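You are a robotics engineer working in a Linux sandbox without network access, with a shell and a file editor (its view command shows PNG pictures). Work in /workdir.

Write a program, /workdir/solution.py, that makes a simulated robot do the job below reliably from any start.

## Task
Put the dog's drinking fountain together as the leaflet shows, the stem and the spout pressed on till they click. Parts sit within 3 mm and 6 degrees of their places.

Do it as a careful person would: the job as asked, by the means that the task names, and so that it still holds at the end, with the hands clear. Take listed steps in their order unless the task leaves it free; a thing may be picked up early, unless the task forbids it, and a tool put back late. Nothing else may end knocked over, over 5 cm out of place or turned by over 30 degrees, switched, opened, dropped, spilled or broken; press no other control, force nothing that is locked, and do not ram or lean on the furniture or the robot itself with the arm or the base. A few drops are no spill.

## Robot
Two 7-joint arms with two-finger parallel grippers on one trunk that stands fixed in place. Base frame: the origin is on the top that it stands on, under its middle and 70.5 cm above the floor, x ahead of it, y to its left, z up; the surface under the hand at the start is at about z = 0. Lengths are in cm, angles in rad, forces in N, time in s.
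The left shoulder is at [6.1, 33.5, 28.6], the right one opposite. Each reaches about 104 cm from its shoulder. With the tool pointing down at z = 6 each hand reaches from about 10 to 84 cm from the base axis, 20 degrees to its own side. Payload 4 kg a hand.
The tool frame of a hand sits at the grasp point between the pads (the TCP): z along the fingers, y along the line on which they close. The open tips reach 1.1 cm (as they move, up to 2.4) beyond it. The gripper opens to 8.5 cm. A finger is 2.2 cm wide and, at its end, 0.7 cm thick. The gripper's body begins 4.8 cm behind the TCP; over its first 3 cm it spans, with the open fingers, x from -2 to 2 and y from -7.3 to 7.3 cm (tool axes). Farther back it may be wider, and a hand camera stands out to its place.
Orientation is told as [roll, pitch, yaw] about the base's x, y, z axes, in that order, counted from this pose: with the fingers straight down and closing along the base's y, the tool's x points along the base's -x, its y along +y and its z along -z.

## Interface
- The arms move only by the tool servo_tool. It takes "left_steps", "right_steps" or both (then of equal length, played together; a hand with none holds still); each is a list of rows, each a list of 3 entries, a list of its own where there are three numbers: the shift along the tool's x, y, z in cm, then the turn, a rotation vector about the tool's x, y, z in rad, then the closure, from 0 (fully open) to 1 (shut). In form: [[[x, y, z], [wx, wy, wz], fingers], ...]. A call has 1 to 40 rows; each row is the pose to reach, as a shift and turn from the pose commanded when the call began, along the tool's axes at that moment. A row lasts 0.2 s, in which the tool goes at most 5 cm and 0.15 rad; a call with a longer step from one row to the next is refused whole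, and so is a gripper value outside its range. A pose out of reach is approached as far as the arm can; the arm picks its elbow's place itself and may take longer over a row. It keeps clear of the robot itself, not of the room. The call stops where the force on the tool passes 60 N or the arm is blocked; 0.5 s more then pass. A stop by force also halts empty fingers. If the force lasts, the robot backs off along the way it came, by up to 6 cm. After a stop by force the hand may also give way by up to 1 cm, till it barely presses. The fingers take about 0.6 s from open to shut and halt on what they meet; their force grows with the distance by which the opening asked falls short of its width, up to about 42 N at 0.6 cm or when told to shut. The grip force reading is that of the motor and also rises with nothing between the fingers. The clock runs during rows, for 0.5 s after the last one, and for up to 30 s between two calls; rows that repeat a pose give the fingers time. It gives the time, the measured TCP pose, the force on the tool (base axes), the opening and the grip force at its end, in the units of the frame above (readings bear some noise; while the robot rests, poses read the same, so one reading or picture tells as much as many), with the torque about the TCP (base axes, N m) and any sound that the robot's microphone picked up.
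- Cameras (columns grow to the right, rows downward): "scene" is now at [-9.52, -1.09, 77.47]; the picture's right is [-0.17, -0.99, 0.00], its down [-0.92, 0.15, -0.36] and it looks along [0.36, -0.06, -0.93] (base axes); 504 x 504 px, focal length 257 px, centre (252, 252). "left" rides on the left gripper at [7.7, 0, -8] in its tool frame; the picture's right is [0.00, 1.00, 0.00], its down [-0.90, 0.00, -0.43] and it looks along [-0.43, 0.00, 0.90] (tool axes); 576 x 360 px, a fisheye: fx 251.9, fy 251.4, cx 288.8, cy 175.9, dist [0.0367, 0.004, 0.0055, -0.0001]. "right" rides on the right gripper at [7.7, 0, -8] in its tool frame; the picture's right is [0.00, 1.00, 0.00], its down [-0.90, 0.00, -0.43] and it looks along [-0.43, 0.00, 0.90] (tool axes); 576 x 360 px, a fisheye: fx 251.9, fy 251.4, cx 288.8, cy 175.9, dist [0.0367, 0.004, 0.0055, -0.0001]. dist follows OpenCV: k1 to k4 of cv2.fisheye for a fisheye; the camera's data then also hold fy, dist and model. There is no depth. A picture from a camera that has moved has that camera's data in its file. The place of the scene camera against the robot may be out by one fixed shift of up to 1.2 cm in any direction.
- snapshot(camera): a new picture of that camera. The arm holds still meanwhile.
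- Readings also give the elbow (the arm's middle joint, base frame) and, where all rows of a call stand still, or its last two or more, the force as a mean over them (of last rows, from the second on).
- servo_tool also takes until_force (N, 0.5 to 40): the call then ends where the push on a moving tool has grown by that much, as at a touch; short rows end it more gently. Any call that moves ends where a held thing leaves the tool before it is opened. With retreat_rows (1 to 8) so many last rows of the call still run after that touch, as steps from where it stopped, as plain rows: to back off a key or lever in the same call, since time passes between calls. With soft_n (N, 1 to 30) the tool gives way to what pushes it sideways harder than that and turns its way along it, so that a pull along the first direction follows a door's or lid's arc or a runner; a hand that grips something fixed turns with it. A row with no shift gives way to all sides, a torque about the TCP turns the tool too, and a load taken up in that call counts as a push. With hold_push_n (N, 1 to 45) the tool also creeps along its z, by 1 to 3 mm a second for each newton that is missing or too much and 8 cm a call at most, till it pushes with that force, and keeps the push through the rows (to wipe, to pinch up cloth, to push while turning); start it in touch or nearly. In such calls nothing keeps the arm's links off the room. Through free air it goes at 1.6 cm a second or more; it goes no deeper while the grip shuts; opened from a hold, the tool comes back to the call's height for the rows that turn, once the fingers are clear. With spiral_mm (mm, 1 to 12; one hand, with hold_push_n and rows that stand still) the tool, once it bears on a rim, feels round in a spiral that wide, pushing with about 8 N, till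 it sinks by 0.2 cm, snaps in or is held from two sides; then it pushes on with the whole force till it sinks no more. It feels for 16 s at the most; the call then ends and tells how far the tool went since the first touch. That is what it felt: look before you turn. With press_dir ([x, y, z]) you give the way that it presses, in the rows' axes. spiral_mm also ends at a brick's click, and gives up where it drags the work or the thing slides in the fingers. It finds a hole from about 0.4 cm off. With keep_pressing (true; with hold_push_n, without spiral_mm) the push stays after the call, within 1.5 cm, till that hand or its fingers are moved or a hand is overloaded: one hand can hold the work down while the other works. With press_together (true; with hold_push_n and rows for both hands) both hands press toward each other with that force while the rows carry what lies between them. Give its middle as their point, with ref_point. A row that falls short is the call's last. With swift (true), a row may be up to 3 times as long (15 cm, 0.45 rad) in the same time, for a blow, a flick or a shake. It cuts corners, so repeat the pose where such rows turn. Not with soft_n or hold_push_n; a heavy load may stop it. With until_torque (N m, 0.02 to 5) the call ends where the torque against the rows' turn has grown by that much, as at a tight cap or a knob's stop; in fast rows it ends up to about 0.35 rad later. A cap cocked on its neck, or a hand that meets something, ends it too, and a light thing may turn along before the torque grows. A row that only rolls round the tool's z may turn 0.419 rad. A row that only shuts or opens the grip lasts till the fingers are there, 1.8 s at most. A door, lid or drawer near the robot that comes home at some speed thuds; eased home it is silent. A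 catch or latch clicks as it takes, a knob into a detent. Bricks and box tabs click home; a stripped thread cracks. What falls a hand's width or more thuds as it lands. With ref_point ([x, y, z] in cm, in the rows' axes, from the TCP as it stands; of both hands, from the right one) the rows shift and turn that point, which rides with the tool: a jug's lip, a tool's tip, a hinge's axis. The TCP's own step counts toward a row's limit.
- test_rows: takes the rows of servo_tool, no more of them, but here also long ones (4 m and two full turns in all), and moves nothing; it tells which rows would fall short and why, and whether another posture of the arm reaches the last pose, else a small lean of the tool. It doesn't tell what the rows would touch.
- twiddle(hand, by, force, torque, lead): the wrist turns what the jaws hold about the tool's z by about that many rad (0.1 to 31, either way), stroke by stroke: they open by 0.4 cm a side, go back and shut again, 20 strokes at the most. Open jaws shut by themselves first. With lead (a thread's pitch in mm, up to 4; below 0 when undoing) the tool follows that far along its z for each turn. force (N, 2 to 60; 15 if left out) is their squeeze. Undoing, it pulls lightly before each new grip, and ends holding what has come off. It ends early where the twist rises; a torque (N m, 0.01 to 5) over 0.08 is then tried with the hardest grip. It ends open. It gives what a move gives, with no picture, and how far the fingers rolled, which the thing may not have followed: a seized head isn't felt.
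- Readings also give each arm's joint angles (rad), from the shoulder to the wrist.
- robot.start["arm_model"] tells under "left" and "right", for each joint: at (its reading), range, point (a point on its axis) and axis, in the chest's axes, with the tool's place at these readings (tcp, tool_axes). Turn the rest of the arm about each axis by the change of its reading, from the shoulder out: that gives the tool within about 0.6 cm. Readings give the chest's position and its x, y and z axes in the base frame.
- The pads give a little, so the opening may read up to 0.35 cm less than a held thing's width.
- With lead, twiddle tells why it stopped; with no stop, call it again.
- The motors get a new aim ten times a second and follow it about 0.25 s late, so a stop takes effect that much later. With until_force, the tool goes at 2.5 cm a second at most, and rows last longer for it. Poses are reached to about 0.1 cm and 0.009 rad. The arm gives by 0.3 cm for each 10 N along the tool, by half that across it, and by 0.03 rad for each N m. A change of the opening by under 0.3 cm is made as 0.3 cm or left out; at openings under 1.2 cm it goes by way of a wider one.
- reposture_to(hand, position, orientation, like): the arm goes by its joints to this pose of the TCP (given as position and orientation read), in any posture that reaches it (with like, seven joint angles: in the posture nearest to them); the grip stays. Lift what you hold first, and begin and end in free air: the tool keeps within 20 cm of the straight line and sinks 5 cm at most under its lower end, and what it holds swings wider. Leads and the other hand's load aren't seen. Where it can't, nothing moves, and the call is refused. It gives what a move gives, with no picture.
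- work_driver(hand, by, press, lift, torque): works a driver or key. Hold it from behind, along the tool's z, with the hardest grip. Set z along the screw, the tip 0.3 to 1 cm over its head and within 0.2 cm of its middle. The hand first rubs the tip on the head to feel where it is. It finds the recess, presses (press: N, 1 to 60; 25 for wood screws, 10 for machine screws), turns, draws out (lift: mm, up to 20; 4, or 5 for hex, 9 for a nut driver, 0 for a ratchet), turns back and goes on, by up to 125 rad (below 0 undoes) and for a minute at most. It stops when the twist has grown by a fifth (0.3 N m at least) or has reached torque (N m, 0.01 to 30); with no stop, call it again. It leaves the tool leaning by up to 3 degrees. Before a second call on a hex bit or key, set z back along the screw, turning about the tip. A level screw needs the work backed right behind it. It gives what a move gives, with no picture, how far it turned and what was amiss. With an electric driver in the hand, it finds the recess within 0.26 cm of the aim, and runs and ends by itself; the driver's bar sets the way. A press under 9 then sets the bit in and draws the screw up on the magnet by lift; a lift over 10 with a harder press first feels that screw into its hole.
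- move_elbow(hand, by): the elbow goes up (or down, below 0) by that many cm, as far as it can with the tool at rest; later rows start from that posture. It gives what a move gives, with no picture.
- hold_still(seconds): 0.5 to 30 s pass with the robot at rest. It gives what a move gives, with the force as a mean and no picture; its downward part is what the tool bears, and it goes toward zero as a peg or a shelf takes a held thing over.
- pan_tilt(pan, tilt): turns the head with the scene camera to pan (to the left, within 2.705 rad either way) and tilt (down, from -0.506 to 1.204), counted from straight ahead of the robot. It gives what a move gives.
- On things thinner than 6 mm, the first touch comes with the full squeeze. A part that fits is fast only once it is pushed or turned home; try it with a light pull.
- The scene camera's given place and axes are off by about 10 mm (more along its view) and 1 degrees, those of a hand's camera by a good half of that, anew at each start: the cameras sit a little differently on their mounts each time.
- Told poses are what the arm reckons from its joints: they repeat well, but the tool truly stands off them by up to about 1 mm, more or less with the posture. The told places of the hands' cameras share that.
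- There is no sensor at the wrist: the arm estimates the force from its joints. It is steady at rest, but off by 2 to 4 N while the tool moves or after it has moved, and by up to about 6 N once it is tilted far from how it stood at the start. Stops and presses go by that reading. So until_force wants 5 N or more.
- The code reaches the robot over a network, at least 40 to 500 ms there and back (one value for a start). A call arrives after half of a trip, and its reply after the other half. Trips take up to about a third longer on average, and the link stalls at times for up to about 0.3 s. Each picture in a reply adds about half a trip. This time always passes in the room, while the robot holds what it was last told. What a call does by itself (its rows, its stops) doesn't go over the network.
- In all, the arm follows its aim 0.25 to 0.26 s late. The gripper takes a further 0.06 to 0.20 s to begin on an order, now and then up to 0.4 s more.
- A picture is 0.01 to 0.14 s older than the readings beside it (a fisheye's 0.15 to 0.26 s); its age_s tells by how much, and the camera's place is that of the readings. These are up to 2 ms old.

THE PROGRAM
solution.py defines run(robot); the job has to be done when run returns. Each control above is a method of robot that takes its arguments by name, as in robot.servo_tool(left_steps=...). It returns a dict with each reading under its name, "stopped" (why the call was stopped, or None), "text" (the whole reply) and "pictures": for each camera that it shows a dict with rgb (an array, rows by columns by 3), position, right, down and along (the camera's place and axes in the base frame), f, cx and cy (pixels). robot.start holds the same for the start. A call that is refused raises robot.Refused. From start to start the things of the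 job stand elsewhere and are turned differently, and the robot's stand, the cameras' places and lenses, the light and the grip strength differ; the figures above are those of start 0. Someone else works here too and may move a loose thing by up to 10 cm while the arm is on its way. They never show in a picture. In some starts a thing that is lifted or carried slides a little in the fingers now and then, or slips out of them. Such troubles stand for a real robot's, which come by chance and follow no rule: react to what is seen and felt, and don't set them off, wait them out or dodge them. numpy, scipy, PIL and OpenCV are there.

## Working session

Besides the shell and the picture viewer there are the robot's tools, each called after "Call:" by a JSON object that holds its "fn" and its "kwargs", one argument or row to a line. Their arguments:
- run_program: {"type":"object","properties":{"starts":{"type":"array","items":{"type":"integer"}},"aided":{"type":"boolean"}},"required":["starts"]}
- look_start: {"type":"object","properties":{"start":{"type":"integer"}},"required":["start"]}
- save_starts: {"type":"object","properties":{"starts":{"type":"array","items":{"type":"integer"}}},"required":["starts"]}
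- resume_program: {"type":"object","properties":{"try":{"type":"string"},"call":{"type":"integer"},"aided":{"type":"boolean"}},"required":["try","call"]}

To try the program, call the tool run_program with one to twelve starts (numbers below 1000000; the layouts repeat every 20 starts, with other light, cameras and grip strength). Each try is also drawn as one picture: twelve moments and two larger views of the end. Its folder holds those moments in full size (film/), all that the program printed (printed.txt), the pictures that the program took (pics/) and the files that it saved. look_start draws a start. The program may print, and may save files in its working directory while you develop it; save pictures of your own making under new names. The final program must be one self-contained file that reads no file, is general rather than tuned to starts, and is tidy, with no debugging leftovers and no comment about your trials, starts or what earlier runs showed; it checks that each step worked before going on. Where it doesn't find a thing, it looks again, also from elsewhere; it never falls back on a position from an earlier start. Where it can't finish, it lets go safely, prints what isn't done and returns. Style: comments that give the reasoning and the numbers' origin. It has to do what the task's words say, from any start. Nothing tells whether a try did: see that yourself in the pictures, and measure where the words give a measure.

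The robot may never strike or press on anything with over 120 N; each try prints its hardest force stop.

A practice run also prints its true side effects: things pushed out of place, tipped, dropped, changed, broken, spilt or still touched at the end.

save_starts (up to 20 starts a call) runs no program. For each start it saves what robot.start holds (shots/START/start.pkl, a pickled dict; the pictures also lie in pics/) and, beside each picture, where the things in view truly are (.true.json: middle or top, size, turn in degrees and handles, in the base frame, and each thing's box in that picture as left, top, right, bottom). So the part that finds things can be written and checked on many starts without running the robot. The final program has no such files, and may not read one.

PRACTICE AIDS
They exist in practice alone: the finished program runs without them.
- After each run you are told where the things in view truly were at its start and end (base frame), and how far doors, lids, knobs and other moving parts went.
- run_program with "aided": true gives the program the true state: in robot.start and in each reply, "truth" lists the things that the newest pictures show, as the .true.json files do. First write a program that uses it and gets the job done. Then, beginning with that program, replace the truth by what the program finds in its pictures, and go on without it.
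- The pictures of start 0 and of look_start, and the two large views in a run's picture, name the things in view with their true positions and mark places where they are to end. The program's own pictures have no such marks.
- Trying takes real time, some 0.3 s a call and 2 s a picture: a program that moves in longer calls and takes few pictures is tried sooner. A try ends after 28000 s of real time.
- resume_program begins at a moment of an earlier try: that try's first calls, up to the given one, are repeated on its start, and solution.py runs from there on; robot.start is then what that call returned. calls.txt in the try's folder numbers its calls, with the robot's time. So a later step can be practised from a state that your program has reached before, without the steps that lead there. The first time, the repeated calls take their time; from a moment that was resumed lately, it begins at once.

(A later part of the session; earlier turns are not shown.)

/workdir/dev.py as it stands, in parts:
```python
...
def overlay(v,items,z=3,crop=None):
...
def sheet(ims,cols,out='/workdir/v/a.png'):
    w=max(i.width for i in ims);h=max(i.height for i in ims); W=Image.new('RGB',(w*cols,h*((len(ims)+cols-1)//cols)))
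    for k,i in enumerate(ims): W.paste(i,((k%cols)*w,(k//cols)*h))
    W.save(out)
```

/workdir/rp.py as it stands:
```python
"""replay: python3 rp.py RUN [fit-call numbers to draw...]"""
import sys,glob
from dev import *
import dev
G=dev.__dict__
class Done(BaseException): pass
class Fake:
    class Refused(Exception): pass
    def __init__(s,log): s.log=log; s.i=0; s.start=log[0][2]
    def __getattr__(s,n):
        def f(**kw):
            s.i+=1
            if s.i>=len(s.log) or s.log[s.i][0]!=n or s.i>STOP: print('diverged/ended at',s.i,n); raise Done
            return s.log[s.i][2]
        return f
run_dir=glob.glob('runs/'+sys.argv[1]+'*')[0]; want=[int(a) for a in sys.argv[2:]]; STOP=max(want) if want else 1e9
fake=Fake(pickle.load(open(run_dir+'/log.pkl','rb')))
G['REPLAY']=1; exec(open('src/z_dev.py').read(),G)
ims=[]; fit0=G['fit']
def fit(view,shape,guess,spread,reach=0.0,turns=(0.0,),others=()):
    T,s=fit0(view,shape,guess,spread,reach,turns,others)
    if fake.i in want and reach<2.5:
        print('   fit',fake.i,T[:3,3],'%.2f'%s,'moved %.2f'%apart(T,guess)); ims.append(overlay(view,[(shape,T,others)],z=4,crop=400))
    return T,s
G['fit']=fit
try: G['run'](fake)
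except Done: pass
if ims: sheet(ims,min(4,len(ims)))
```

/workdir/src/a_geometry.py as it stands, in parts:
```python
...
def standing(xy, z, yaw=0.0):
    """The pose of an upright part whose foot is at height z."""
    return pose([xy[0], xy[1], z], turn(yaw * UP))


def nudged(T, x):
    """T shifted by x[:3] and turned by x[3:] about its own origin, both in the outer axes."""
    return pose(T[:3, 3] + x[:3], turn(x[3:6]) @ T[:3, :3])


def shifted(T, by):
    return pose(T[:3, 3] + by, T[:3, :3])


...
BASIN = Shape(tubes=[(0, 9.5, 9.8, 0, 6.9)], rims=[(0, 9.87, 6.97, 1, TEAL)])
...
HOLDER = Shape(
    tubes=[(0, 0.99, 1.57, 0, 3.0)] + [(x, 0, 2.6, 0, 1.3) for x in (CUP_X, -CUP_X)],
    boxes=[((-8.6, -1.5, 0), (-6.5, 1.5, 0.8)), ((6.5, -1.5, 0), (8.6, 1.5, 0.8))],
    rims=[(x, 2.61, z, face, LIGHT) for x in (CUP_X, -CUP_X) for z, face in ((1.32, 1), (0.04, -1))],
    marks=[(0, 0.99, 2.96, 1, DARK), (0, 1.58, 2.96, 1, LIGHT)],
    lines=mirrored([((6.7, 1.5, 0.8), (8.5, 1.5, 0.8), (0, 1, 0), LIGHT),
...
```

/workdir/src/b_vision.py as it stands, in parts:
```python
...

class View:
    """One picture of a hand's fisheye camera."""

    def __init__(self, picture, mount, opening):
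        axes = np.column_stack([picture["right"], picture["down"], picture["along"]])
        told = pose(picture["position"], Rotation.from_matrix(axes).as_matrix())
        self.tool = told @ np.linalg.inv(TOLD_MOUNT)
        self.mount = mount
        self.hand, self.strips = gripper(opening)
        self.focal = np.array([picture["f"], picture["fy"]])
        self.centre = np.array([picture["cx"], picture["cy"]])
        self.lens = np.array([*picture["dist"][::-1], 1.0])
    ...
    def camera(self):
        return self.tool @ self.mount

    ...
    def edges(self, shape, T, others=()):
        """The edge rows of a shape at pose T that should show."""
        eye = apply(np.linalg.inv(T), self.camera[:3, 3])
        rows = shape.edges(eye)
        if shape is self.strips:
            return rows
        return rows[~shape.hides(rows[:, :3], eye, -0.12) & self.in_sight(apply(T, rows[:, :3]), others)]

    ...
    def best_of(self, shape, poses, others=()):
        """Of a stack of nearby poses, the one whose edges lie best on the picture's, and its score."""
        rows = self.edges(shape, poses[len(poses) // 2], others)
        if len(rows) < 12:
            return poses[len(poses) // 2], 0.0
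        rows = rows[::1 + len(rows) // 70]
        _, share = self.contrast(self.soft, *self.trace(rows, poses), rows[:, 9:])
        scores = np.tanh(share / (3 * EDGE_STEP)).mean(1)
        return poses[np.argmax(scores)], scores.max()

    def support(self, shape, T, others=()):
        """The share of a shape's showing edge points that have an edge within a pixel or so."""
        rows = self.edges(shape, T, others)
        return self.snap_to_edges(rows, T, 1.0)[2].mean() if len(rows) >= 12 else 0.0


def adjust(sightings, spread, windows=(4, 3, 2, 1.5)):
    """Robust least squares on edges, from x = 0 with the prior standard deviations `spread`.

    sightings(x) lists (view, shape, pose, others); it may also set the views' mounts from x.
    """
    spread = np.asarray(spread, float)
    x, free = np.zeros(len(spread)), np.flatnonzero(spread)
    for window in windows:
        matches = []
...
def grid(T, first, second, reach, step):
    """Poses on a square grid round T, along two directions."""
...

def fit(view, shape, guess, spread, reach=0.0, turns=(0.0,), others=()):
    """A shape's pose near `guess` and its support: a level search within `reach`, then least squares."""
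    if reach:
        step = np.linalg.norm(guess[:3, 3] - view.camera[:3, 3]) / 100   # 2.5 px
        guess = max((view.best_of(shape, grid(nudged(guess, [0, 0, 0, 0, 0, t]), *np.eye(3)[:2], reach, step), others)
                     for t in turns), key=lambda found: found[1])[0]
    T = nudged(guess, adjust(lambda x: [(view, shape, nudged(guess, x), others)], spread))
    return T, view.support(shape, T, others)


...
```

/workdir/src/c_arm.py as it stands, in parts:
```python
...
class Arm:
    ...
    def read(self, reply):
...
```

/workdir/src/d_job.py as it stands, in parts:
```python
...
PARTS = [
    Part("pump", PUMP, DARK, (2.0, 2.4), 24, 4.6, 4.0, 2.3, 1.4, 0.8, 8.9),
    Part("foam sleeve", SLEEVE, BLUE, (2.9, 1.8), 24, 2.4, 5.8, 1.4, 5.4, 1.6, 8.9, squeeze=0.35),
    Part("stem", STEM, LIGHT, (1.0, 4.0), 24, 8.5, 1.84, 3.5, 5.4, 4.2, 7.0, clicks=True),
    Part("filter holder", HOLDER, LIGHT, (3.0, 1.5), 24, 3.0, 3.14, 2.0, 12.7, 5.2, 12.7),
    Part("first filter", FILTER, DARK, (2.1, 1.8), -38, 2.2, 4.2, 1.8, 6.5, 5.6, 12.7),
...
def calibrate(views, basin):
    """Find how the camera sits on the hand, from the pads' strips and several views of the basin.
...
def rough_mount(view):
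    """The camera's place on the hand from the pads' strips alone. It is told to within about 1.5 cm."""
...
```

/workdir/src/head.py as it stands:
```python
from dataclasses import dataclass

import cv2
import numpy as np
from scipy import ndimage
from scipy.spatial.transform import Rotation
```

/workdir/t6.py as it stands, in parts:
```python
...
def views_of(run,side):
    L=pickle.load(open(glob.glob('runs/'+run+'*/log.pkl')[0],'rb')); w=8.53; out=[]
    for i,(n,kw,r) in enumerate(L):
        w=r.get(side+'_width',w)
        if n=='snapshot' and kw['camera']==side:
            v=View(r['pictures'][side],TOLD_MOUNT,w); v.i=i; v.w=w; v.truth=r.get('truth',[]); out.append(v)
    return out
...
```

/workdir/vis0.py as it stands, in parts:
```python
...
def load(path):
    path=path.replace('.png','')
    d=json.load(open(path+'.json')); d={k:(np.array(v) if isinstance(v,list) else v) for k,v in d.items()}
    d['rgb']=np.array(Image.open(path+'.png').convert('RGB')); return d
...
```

```bash
cd /workdir; for d in $(ls -d runs/* | tail -3); do echo $d; grep -v " spot \| basin \|repost\| level \| grip \|pregrip" $d/dev.txt | cut -c1-150 | head -50; done
```

```text
runs/012_start1
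  .10 calib  right [ 0.53 -0.08 -0.54] [-3.  8.  0.] [28.08 -7.73  0.04] [[28.0, -7.7, 3.5]]
  .17 calib  left [-0.29  0.19  0.07] [-1.  7. -4.] [27.99 -7.61 -0.1 ] [[28.0, -7.7, 3.5]]
  .33 down pump short -0.05 F [0.2 1.2 0.3] at [27.92 -7.59  0.75] lean 0.09
  .40 check pump 0.55 [27.95 -7.54  0.68] err [-0.03  0.06 -0.12] tilt 1/0
   #56 t=97.6 ['stopped in row 7 (left hand): the held thing left the tool; the commanded pose is now the measured one']
  .56 down foam sleeve short -0.01 F [-0.6  1.2 -0.4] at [28.03 -7.57  3.19] lean 0.21
  .63 check foam sleeve 0.97 [27.94 -7.57  1.65] err [-0.03  0.01  0.05] tilt 1/0
  .79 down stem short 0.12 F [0.9 0.4 1.7] at [28.   -7.57  4.32] lean 0.00
   #81 t=129.2 ['heard: snap']
  .89 check stem 0.93 [27.98 -7.59  4.08] err [ 0.01  0.09 -0.17] tilt 1/0
  .101 mate stem 0.92 [28.   -7.54  4.2 ] err [-0.    0.16 -0.05] tilt 0/0
  .105 down filter holder short -0.07 F [-0.2  0.7  0.2] at [28.02 -7.55  5.13] lean 0.01
  .112 check filter holder 0.80 [28.03 -7.59  5.28] err [0.03 0.1  0.08] tilt 0/0 yaw 0.0
  .125 mate stem 0.97 [28.15 -7.77  4.2 ] err [ 0.15 -0.07 -0.05] tilt 0/0
  .125 mate filter holder 0.86 [28.15 -7.67  5.2 ] err [0.15 0.03 0.  ] tilt 0/0 yaw -0.2
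  .129 down first filter short -0.04 F [ 1.1  0.5 -1.4] at [28.27 -3.48  5.56] lean 0.01
  .136 check first filter 0.86 [28.23 -3.54  5.44] err [ 0.16 -0.14 -0.16] tilt 1/0
  .148 mate stem 0.84 [28.09 -7.87  4.2 ] err [ 0.09 -0.17 -0.05] tilt 0/0
  .148 mate filter holder 0.90 [28.13 -7.87  5.2 ] err [ 0.13 -0.27  0.  ] tilt 0/0 yaw -0.0
  .152 down second filter short 0.01 F [ 0.3 -0.7  1.3] at [ 28.09 -12.06   5.61] lean 0.30
  .159 check second filter 0.79 [ 28.14 -12.05   5.33] err [ 0.15 -0.15 -0.27] tilt 1/0
  .171 mate stem 0.81 [28.15 -7.83  4.2 ] err [ 0.15 -0.13 -0.05] tilt 0/0
  .171 mate filter holder 0.92 [28.18 -7.75  5.2 ] err [ 0.18 -0.05 -0.  ] tilt 0/0 yaw 0.0
  .176 down dish short -0.05 F [ 0.2 -1.2  1.7] at [28.16 -7.85  8.15] lean 0.01
  .183 check dish 0.91 [28.12 -7.86  8.1 ] err [ 0.12 -0.16 -0.1 ] tilt 0/0
  .196 mate stem 1.00 [28.04 -7.62  4.2 ] err [ 0.04  0.08 -0.05] tilt 0/0
  .196 mate filter holder 0.00 [28.06 -7.6   5.2 ] err [ 0.06 -0.   -0.  ] tilt 0/0 yaw 0.0
  .201 down spout short 0.11 F [-0.1  0.2  1.1] at [28.   -7.64 11.41] lean 0.00
   #204 t=289.7 ['heard: snap']
  .212 check spout 1.00 [27.99 -7.68 11.3 ] err [ 0.01  0.02 -0.05] tilt 1/0
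lowest elbow 53.81 cpu 12 t 302.3
runs/012_start2
  .10 calib  right [ 0.31  0.05 -0.18] [ 7.  1. -4.] [23.14 -2.19  0.06] [[22.9, -2.3, 3.5]]
  .18 calib  left [-0.66 -0.23  0.35] [-5.  3. -3.] [22.92 -2.19 -0.02] [[22.9, -2.3, 3.5]]
  .35 down pump short 0.00 F [-1.2  0.   0.8] at [22.94 -2.21  0.8 ] lean 0.36
  .42 check pump 0.65 [22.93 -2.42  0.81] err [-0.06 -0.01  0.  ] tilt 3/0
  .58 down foam sleeve short -0.06 F [-1.  -0.3  2.2] at [22.91 -2.26  3.14] lean 0.33
  .65 check foam sleeve 1.00 [23.   -2.23  1.59] err [ 0.01  0.06 -0.01] tilt 0/0
  .83 down stem short 0.15 F [-0.8 -0.4  1.5] at [22.96 -2.34  4.35] lean 0.09
   #86 t=124.6 ['heard: snap']
  .94 check stem 0.92 [22.95 -2.31  4.13] err [-0.02 -0.   -0.12] tilt 0/0
  .106 mate stem 0.90 [22.96 -2.25  4.2 ] err [-0.04  0.05 -0.05] tilt 0/0
  .110 down filter holder short -0.06 F [-1.1  0.8  0.8] at [22.92 -2.32  5.14] lean 0.01
  .117 check filter holder 0.79 [22.96 -2.26  5.2 ] err [-0.04  0.03  0.  ] tilt 0/0 yaw 0.2
  .130 mate stem 0.75 [23.18 -2.23  4.2 ] err [ 0.18  0.07 -0.05] tilt 0/0
  .130 mate filter holder 0.83 [23.15 -2.15  5.2 ] err [ 0.15  0.15 -0.  ] tilt 0/0 yaw 0.2
  .134 down first filter short -0.00 F [-0.3  0.1  1.2] at [23.76  2.01  5.6 ] lean 0.23
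  .141 check first filter 0.87 [23.74  1.98  5.44] err [ 0.26  0.09 -0.16] tilt 1/0
  .153 mate stem 0.85 [23.14 -2.31  4.2 ] err [ 0.14 -0.01 -0.05] tilt 0/0
  .153 mate filter holder 0.91 [23.11 -2.3   5.2 ] err [0.11 0.   0.  ] tilt 0/0 yaw 0.1
  .157 down second filter short -0.05 F [ 0.3 -0.1  0.7] at [22.63 -6.48  5.55] lean 0.00
  .164 check second filter 0.82 [22.66 -6.47  5.43] err [ 0.18  0.03 -0.17] tilt 1/0
  .176 mate stem 0.76 [23.2 -2.3  4.2] err [ 0.2  -0.   -0.05] tilt 0/0
  .176 mate filter holder 0.85 [23.17 -2.25  5.2 ] err [0.17 0.05 0.  ] tilt 0/0 yaw 0.1
  .180 down dish short -0.06 F [-1.2  0.4  0.1] at [23.27 -2.26  8.14] lean 0.15
  .187 check dish 0.91 [23.17 -2.28  8.16] err [ 0.17  0.12 -0.04] tilt 0/0
  .200 mate stem 0.98 [23.03 -2.29  4.2 ] err [ 0.03  0.01 -0.05] tilt 0/0
  .200 mate filter holder 0.00 [22.98 -2.23  5.2 ] err [-0.02  0.07  0.  ] tilt 0/0 yaw 0.1
  .205 down spout short 0.25 F [ 0.4 -1.5  0.3] at [23.01 -2.29 11.55] lean 0.00
   #207 t=293.1 ['heard: snap']
  .215 check spout 0.96 [23.   -2.29 11.24] err [ 0.01  0.02 -0.11] tilt 1/0
lowest elbow 53.5 cpu 11 t 305.9
runs/012_start3
  .10 calib  right [-0.27 -0.05 -0.63] [12.  7.  6.] [24.44 -7.46  0.05] [[24.5, -7.4, 3.5]]
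  .17 calib  left [0.76 0.08 0.25] [-5. -1. -7.] [24.62 -7.39 -0.01] [[24.5, -7.4, 3.5]]
  .33 down pump short -0.02 F [-0.4 -0.6 -0.1] at [24.69 -7.34  0.78] lean 0.33
  .40 check pump 0.73 [24.67 -7.17  0.77] err [ 0.07  0.14 -0.03] tilt 2/0
  .56 down foam sleeve short 0.06 F [ 0.4 -1.2  0.3] at [24.67 -7.36  3.26] lean 0.36
  .63 check foam sleeve 0.98 [24.65 -7.4   1.62] err [0.16 0.01 0.02] tilt 1/0
the stem isn't where it was seen; looking again
the stem isn't where it was seen; looking again
the stem isn't where it was seen; looking again
the stem isn't where it was seen; looking again
the stem isn't where it was seen; looking again
the stem isn't where it was seen; looking again
Traceback (most recent call last):
  File "solution.py", line 1005, in run
    try: _run(rec)
         ~~~~^^^^^
  File "solution.py", line 956, in run
    job.install(part)
    ~~~~~~~~~~~^^^^^^
  File "solution.py", line 925, in install
    arm, held = self.take(part)
                ~~~~~~~~~^^^^^^
  File "solution.py", line 825, in take
    raise Trouble(f"the {part.name} can't be gripped")
<run_path>.Trouble: the stem can't be gripped
lowest elbow 52.11 cpu 10 t 141.7
```

```bash
cd /workdir && cp -r src src_v1 && grep "spot stem" runs/012_start3/dev.txt | head -4; python3 rp.py 012_start3 65 67 | tail -4; python3 -c "
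from PIL import Image
a=Image.open('/workdir/runs/012_start2/film.png'); print(a.size); a.resize((a.width*2//3,a.height*2//3),Image.LANCZOS).save('/workdir/v/b.png')"
```

```text
  .19 spot stem None
  .42 spot stem None
  .65 spot stem 0.65 [39.47 38.29  0.4 ] err [19.17 18.39 -0.05] tilt 0/0
  .70 spot stem 0.65 [39.44 38.42  0.4 ] err [19.14 18.52 -0.05] tilt 0/0
  .65 spot spout 1.00 [30.4  19.42  0.4 ] err [ 0.1   0.02 -0.05] tilt 0/0
   fit 67 [39.66 38.69  0.4 ] 0.19 moved 0.44
the stem isn't where it was seen; looking again
diverged/ended at 68 hold_still
(1280, 1000)
```

View /workdir/v/a.png

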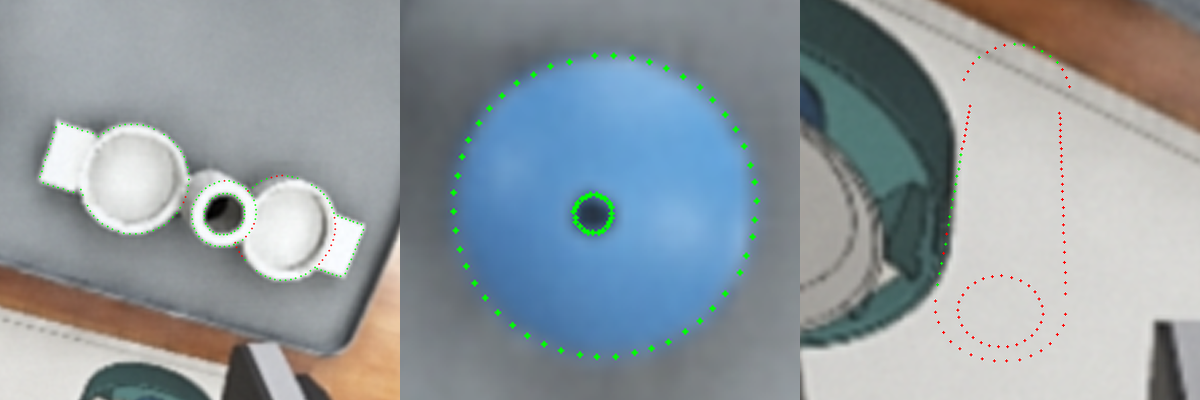

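View /workdir/v/b.png

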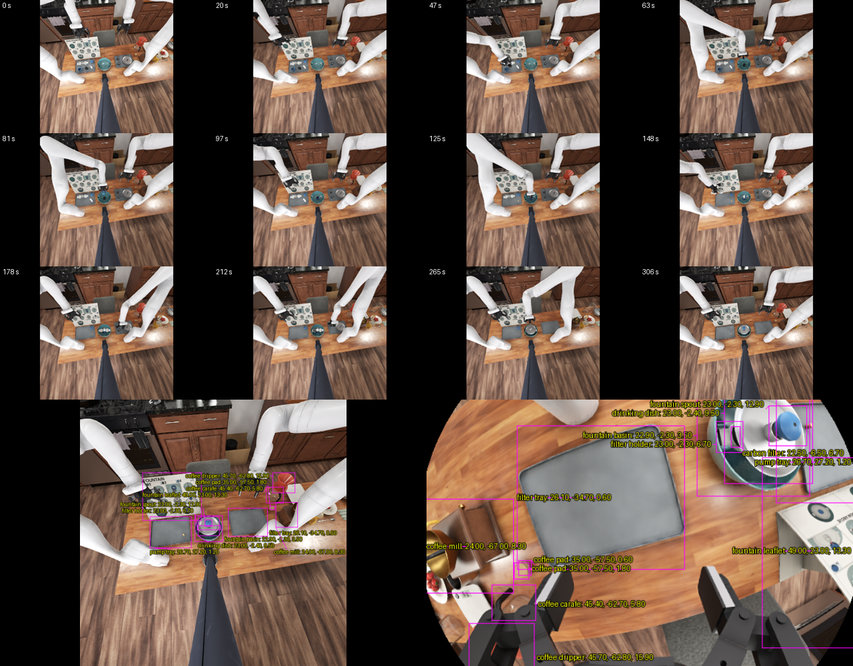

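```bash
cd /workdir && python3 - <<'E'
s=open('src/b_vision.py').read()
a=s.index('def fit(')
s=s[:a]+'''def slide(view, shape, guess, reach, others=()):
    """The best pose within `reach` of the guess on its level, in steps of 2.5 px, and its score."""
    step = np.linalg.norm(guess[:3, 3] - view.camera[:3, 3]) / 100
    return view.best_of(shape, grid(guess, *np.eye(3)[:2], reach, step), others)


def fit(view, shape, guess, spread, reach=0.0, others=()):
    """A shape's pose near `guess` and its support: a level search within `reach`, then least squares."""
    if reach:
        guess, _ = slide(view, shape, guess, reach, others)
    T = nudged(guess, adjust(lambda x: [(view, shape, nudged(guess, x), others)], spread))
    return T, view.support(shape, T, others)


def search(view, shape, rests, spread, others=(), within=21):
    """Fits of a shape, in any of its resting poses, anywhere under the camera; the best first.

    The outline changes with the direction of view, so the ground is searched tile by tile.
    """
    tiles = [T[:3, 3] for T in grid(np.eye(4), *np.eye(3)[:2], within, 7) if np.linalg.norm(T[:3, 3]) < within + 2]
    below = view.camera[:3, 3] * [1, 1, 0]
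    rough = [max((slide(view, shape, shifted(rest, below + tile), 3.5, others) for rest in rests), key=second)
             for tile in tiles]
    return sorted((fit(view, shape, T, spread, others=others) for T, _ in sorted(rough, key=second)[-5:]),
                  key=second, reverse=True)
'''
s=s.replace("def adjust(","def second(pair):\n    return pair[1]\n\n\ndef adjust(")
s=s.replace('''        rows = self.edges(shape, poses[len(poses) // 2], others)
        if len(rows) < 12:
            return poses[len(poses) // 2], 0.0
        rows = rows[::1 + len(rows) // 70]
''','''        rows = self.edges(shape, poses[len(poses) // 2], others)
        if len(rows) < FEW_POINTS:
            return poses[len(poses) // 2], 0.0
        rows = rows[::1 + len(rows) // 60]
''').replace("if len(rows) >= 12 else","if len(rows) >= FEW_POINTS else")
s=s.replace("\n\n\nclass View","\nFEW_POINTS = 25     # fewer edge points than this fit nearly anything\n\n\nclass View")
open('src/b_vision.py','w').write(s)
E
cat > t9.py <<'E'
from t6 import *
import collections
TN={'pump':'fountain pump','foam sleeve':'foam sleeve','stem':'riser stem','filter holder':'filter holder','first filter':'carbon filter','dish':'drinking dish','spout':'fountain spout'}
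for run in sys.argv[1:]:
  for side in ('left','right'):
    vs=views_of(run,side); rough_mount(vs[0]); b=search(vs[0],BASIN,[np.eye(4)],[1,1,.3,0,0,0]); print(run,side,[(T[:2,3].round(1).tolist(),round(s,2)) for T,s in b[:2]])
    calibrate(vs[:3],b[0][0]); m=vs[0].mount
    if len(vs)<4: continue
    v=vs[3]; v.mount=m
    for p in PARTS:
        if p.name not in TN: continue
        t0=time.time(); H=p.shape is HOLDER
        F=search(v,p.shape,[standing([0,0],.4,y) for y in (np.radians(np.arange(-180,0,7.5)) if H else [0])],[1,1,0,0,0,.2*H])
        def nm(T):
            t=min(v.truth,key=lambda t:np.linalg.norm(t['centre'][:2]-T[:2,3])); d=np.linalg.norm(t['centre'][:2]-T[:2,3]); return t['name'][-6:] if d<1 else '?'
        print('   ',p.name,'%.1fs'%(time.time()-t0),*['%s %.2f,'%(nm(T),s) for T,s in F])
E
python3 t9.py 012_start1 012_start2 012_start3
```

```text
012_start1 left [([27.9, -7.7], np.float64(1.0)), ([27.9, -7.7], np.float64(1.0))]
    pump 0.3s n pump 0.96, ? 0.59, sleeve 0.45, sleeve 0.45, ? 0.34,
    foam sleeve 0.3s sleeve 0.98, sleeve 0.97, n pump 0.45, ? 0.15, ? 0.14,
    stem 0.3s r stem 0.94, ? 0.38, ? 0.36, ? 0.34, ? 0.00,
    filter holder 11.3s holder 0.83, ? 0.39, ? 0.28, ? 0.23, ? 0.18,
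    first filter 0.6s sleeve 0.40, sleeve 0.39, ? 0.31, ? 0.30, ? 0.00,
    dish 0.6s ? 0.44, ? 0.43, ? 0.43, ? 0.41, ? 0.26,
    spout 0.4s  spout 1.00, ? 0.51, ? 0.51, ? 0.32, ? 0.00,
012_start1 right [([28.0, -7.8], np.float64(1.0)), ([28.0, -7.8], np.float64(1.0))]
    pump 0.3s filter 0.99, ? 0.60, ? 0.45, g dish 0.30, ? 0.00,
    foam sleeve 0.2s filter 0.30, ? 0.22, ? 0.12, ? 0.00, ? 0.00,
    stem 0.3s ? 0.47, ? 0.41, ? 0.31, ? 0.29, ? 0.00,
    filter holder 8.7s filter 0.41, ? 0.31, ? 0.31, ? 0.00, ? 0.00,
    first filter 0.3s filter 1.00, filter 0.93, filter 0.93, filter 0.50, ? 0.00,
    dish 0.4s g dish 0.89, g dish 0.89, g dish 0.89, ? 0.41, ? 0.00,
    spout 0.3s ? 0.40, ? 0.36, ? 0.31, ? 0.00, ? 0.00,
012_start2 left [([22.8, -2.2], np.float64(1.0)), ([22.8, -2.2], np.float64(1.0))]
    pump 0.3s n pump 1.00, n pump 1.00, ? 0.63, sleeve 0.61, ? 0.59,
    foam sleeve 0.3s sleeve 0.98, n pump 0.34, n pump 0.34, ? 0.23,  spout 0.23,
    stem 0.3s r stem 0.94, ? 0.43, ? 0.39, ? 0.34, ? 0.31,
    filter holder 11.5s holder 0.90, ? 0.45, ? 0.41, ? 0.36, ? 0.14,
    first filter 0.5s n pump 0.45, n pump 0.45, ? 0.35, sleeve 0.32, ? 0.20,
    dish 0.6s ? 0.39, ? 0.37, ? 0.36, ? 0.32, ? 0.23,
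    spout 0.4s  spout 1.00, ? 0.41, ? 0.36, ? 0.24, ? 0.00,
012_start2 right [([23.2, -2.2], np.float64(1.0)), ([23.2, -2.2], np.float64(1.0))]
    pump 0.4s filter 0.94, filter 0.87, filter 0.84, filter 0.82, ? 0.51,
    foam sleeve 0.4s ? 0.33, ? 0.28, ? 0.25, ? 0.18, ? 0.00,
    stem 0.4s ? 0.38, ? 0.32, ? 0.23, ? 0.00, ? 0.00,
    filter holder 12.4s ? 0.51, ? 0.37, ? 0.25, ? 0.00, ? 0.00,
    first filter 0.5s filter 0.99, filter 0.99, filter 0.97, filter 0.97, ? 0.00,
    dish 0.6s g dish 0.96, g dish 0.96, ? 0.45, ? 0.38, ? 0.37,
    spout 0.4s ? 0.37, ? 0.27, ? 0.00, ? 0.00, ? 0.00,
012_start3 left [([24.6, -7.3], np.float64(1.0)), ([24.6, -7.3], np.float64(1.0))]
    pump 0.4s n pump 0.96, ? 0.43, ? 0.42, ? 0.38, ? 0.00,
    foam sleeve 0.4s sleeve 0.99, n pump 0.31, ? 0.26, ? 0.20, ? 0.19,
    stem 0.5s r stem 0.94, r stem 0.94, ? 0.56, ? 0.24, ? 0.00,
    filter holder 12.0s holder 0.90, holder 0.90, holder 0.90, holder 0.90, ? 0.44,
    first filter 0.5s n pump 0.45, sleeve 0.30, ? 0.28, ? 0.25, ? 0.00,
    dish 0.6s ? 0.43, ? 0.41, ? 0.40, holder 0.37, ? 0.34,
    spout 0.4s  spout 1.00,  spout 1.00,  spout 1.00,  spout 1.00, ? 0.34,
012_start3 right [([24.7, -7.5], np.float64(1.0)), ([24.7, -7.5], np.float64(1.0))]
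```

```bash
cd /workdir && cat > held.py <<'E'
"""truth of held parts in the tool frame, per picture"""
import pickle,sys,glob,numpy as np
from scipy.spatial.transform import Rotation as R
N=['fountain pump','foam sleeve','riser stem','filter holder','carbon filter','drinking dish','fountain spout']
for d in sorted(sum((glob.glob('runs/'+a+'*') for a in sys.argv[1:]),[])):
    L=pickle.load(open(d+'/log.pkl','rb')); last=L[0][2]; first={}; out=[]
    for i,(n,kw,r) in enumerate(L):
        if 'left_width' in r: last=r
        if r.get('stopped') and 'left the tool' in r['stopped']: out.append('#%d LEFT w=%s'%(i,(r['left_width'],r['right_width'])))
        if 'thud' in r.get('text',''): out.append('#%d thud'%i)
        if n!='snapshot': continue
        s=kw['camera']
        if last[s+'_grip_force']<0.8 or last[s+'_width']>6: first.pop(s,None); continue
        A=R.from_euler('xyz',last[s+'_orientation']).as_matrix()@np.diag([-1,1,-1]); p=np.array(last[s+'_position'])
        c=[(np.linalg.norm(t['centre']-p),t) for t in r.get('truth',[]) if t['name'] in N]
        if not c: continue
        if s in first: c=[x for x in c if x[1]['name']==first[s][0]] or c
        dist,t=min(c,key=lambda x:x[0])
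        if dist>4 and s not in first: continue
        q=A.T@(t['centre']-p)
        if s not in first: first[s]=(t['name'],q); continue
        dq=q-first[s][1]
        if np.linalg.norm(dq)>0.25 or t['tilt']>1: out.append('#%d %s d=%s tilt %s w%.2f'%(i,t['name'][-6:],dq.round(2),t['tilt'],last[s+'_width']))
    print(d[5:],*out,sep='\n    ')
E
python3 held.py 012; python3 - <<'E'
import pickle
L=pickle.load(open('/workdir/runs/012_start1/log.pkl','rb'))
for i,(n,kw,r) in enumerate(L[:60]):
    if i>45 and n!='snapshot': print(i,n,{k:v for k,v in kw.items() if 'steps' not in k},r.get('time'),r.get('left_position'),r.get('left_width'),r.get('left_grip_force'),r['stopped'])
E
```

```text
012_start1
    #56 LEFT w=(5.47, 8.51)
012_start2
012_start3
46 servo_tool {'until_force': 8} 85.4 [25.03, 32.63, 3.03] 8.23 0.1 None
48 servo_tool {} 87.2 [25.03, 32.63, 3.07] 5.47 1.7 None
50 servo_tool {} 89.2 [25.11, 32.63, 13.52] 5.47 1.6 None
51 servo_tool {} 92.5 [33.04, -7.71, 13.7] 5.47 1.0 None
53 servo_tool {} 94.3 [28.23, -7.5, 8.95] 5.47 1.1 None
55 servo_tool {} 95.5 [28.35, -7.64, 8.63] 5.47 0.9 None
56 servo_tool {'until_force': 6} 97.6 [28.31, -7.62, 5.91] 5.47 1.2 stopped in row 7 (left hand): the held thing left the tool; the commanded pose is now the measured one
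57 servo_tool {} 99.0 [28.3, -7.62, 5.91] 7.36 0.1 None
58 servo_tool {} 100.0 [28.28, -7.62, 8.9] 7.36 0.1 None
59 servo_tool {} 101.4 [28.31, -7.62, 19.04] 7.36 0.0 None
```

```bash
cd /workdir && cat > rp.py <<'E'
"""replay: python3 rp.py RUN [call numbers whose notes/fits are drawn...]; uses the run's own solution.py unless NEW=1"""
import sys,glob,os
from dev import *
import dev
G=dev.__dict__
class Done(BaseException): pass
class Fake:
    class Refused(Exception): pass
    def __init__(s,log): s.log=log; s.i=0; s.start=log[0][2]
    def __getattr__(s,n):
        def f(**kw):
            s.i+=1
            if s.i>=len(s.log) or s.log[s.i][0]!=n or s.i>STOP: print('diverged/ended at',s.i,n); raise Done
            return s.log[s.i][2]
        return f
run_dir=glob.glob('runs/'+sys.argv[1]+'*')[0]; want=[int(a) for a in sys.argv[2:]]; STOP=max(want) if want else 1e9
fake=Fake(pickle.load(open(run_dir+'/log.pkl','rb')))
G['REPLAY']=1; exec(open('src/z_dev.py' if os.environ.get('NEW') else run_dir+'/solution.py').read(),G)
ims=[]; note0=G['Job'].note
def note(self,kind,part,*a):
    note0(self,kind,part,*a)
    if fake.i in want and part is not None and kind not in('down','calib') and a[1] is not None: ims.append(overlay(a[0],[(part.shape,a[1],())],z=4,crop=380))
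G['Job'].note=note
try: G['run'](fake)
except Done: pass
if ims: sheet(ims[:12],min(4,len(ims)))
E
python3 rp.py 012_start2 51 54 56 76 124 172 175 199| grep -c grip
```

```text
30
```

View /workdir/v/a.png

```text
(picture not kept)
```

```bash
cd /workdir && grep -h " grip \|pregrip" runs/012_start[12]/dev.txt | awk '{k=$2" "$3; for(i=4;i<=5;i++) if($i ~ /^[01]\.[0-9][0-9]$/){a[k]=a[k]" "$1":"$i; break}} END{for(k in a) print k,a[k]}' | sort
```

```text
grip dish  .168:0.93 .171:0.91 .174:0.91 .173:0.92 .176:0.90 .178:0.97
grip filter  .98:0.81 .101:0.81 .103:0.81 .103:0.84 .106:0.82 .108:0.82
grip first  .122:1.00 .125:0.97 .127:0.99 .127:0.98 .130:0.96 .132:0.91
grip foam  .49:0.74 .52:0.50 .54:0.59 .51:0.59 .54:0.46 .56:0.64
grip pump  .26:0.79 .29:0.87 .31:0.66 .27:0.75 .30:0.81 .32:0.55
grip second  .145:0.99 .148:0.98 .150:0.93 .150:0.97 .153:0.96 .155:0.94
grip spout  .193:0.93 .196:0.94 .198:0.96 .197:0.92 .200:0.88 .202:0.86
grip stem  .72:0.97 .75:0.96 .77:1.00 .74:0.64 .77:0.69 .79:0.76
pregrip dish  .167:0.93 .172:0.94
pregrip filter  .97:0.80 .102:0.79
pregrip first  .121:1.00 .126:1.00
pregrip foam  .48:1.00 .50:0.99
pregrip pump  .25:0.92 .26:0.81
pregrip second  .144:0.98 .149:1.00
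pregrip spout  .192:0.95 .196:0.92
pregrip stem  .71:0.99 .73:0.88
```

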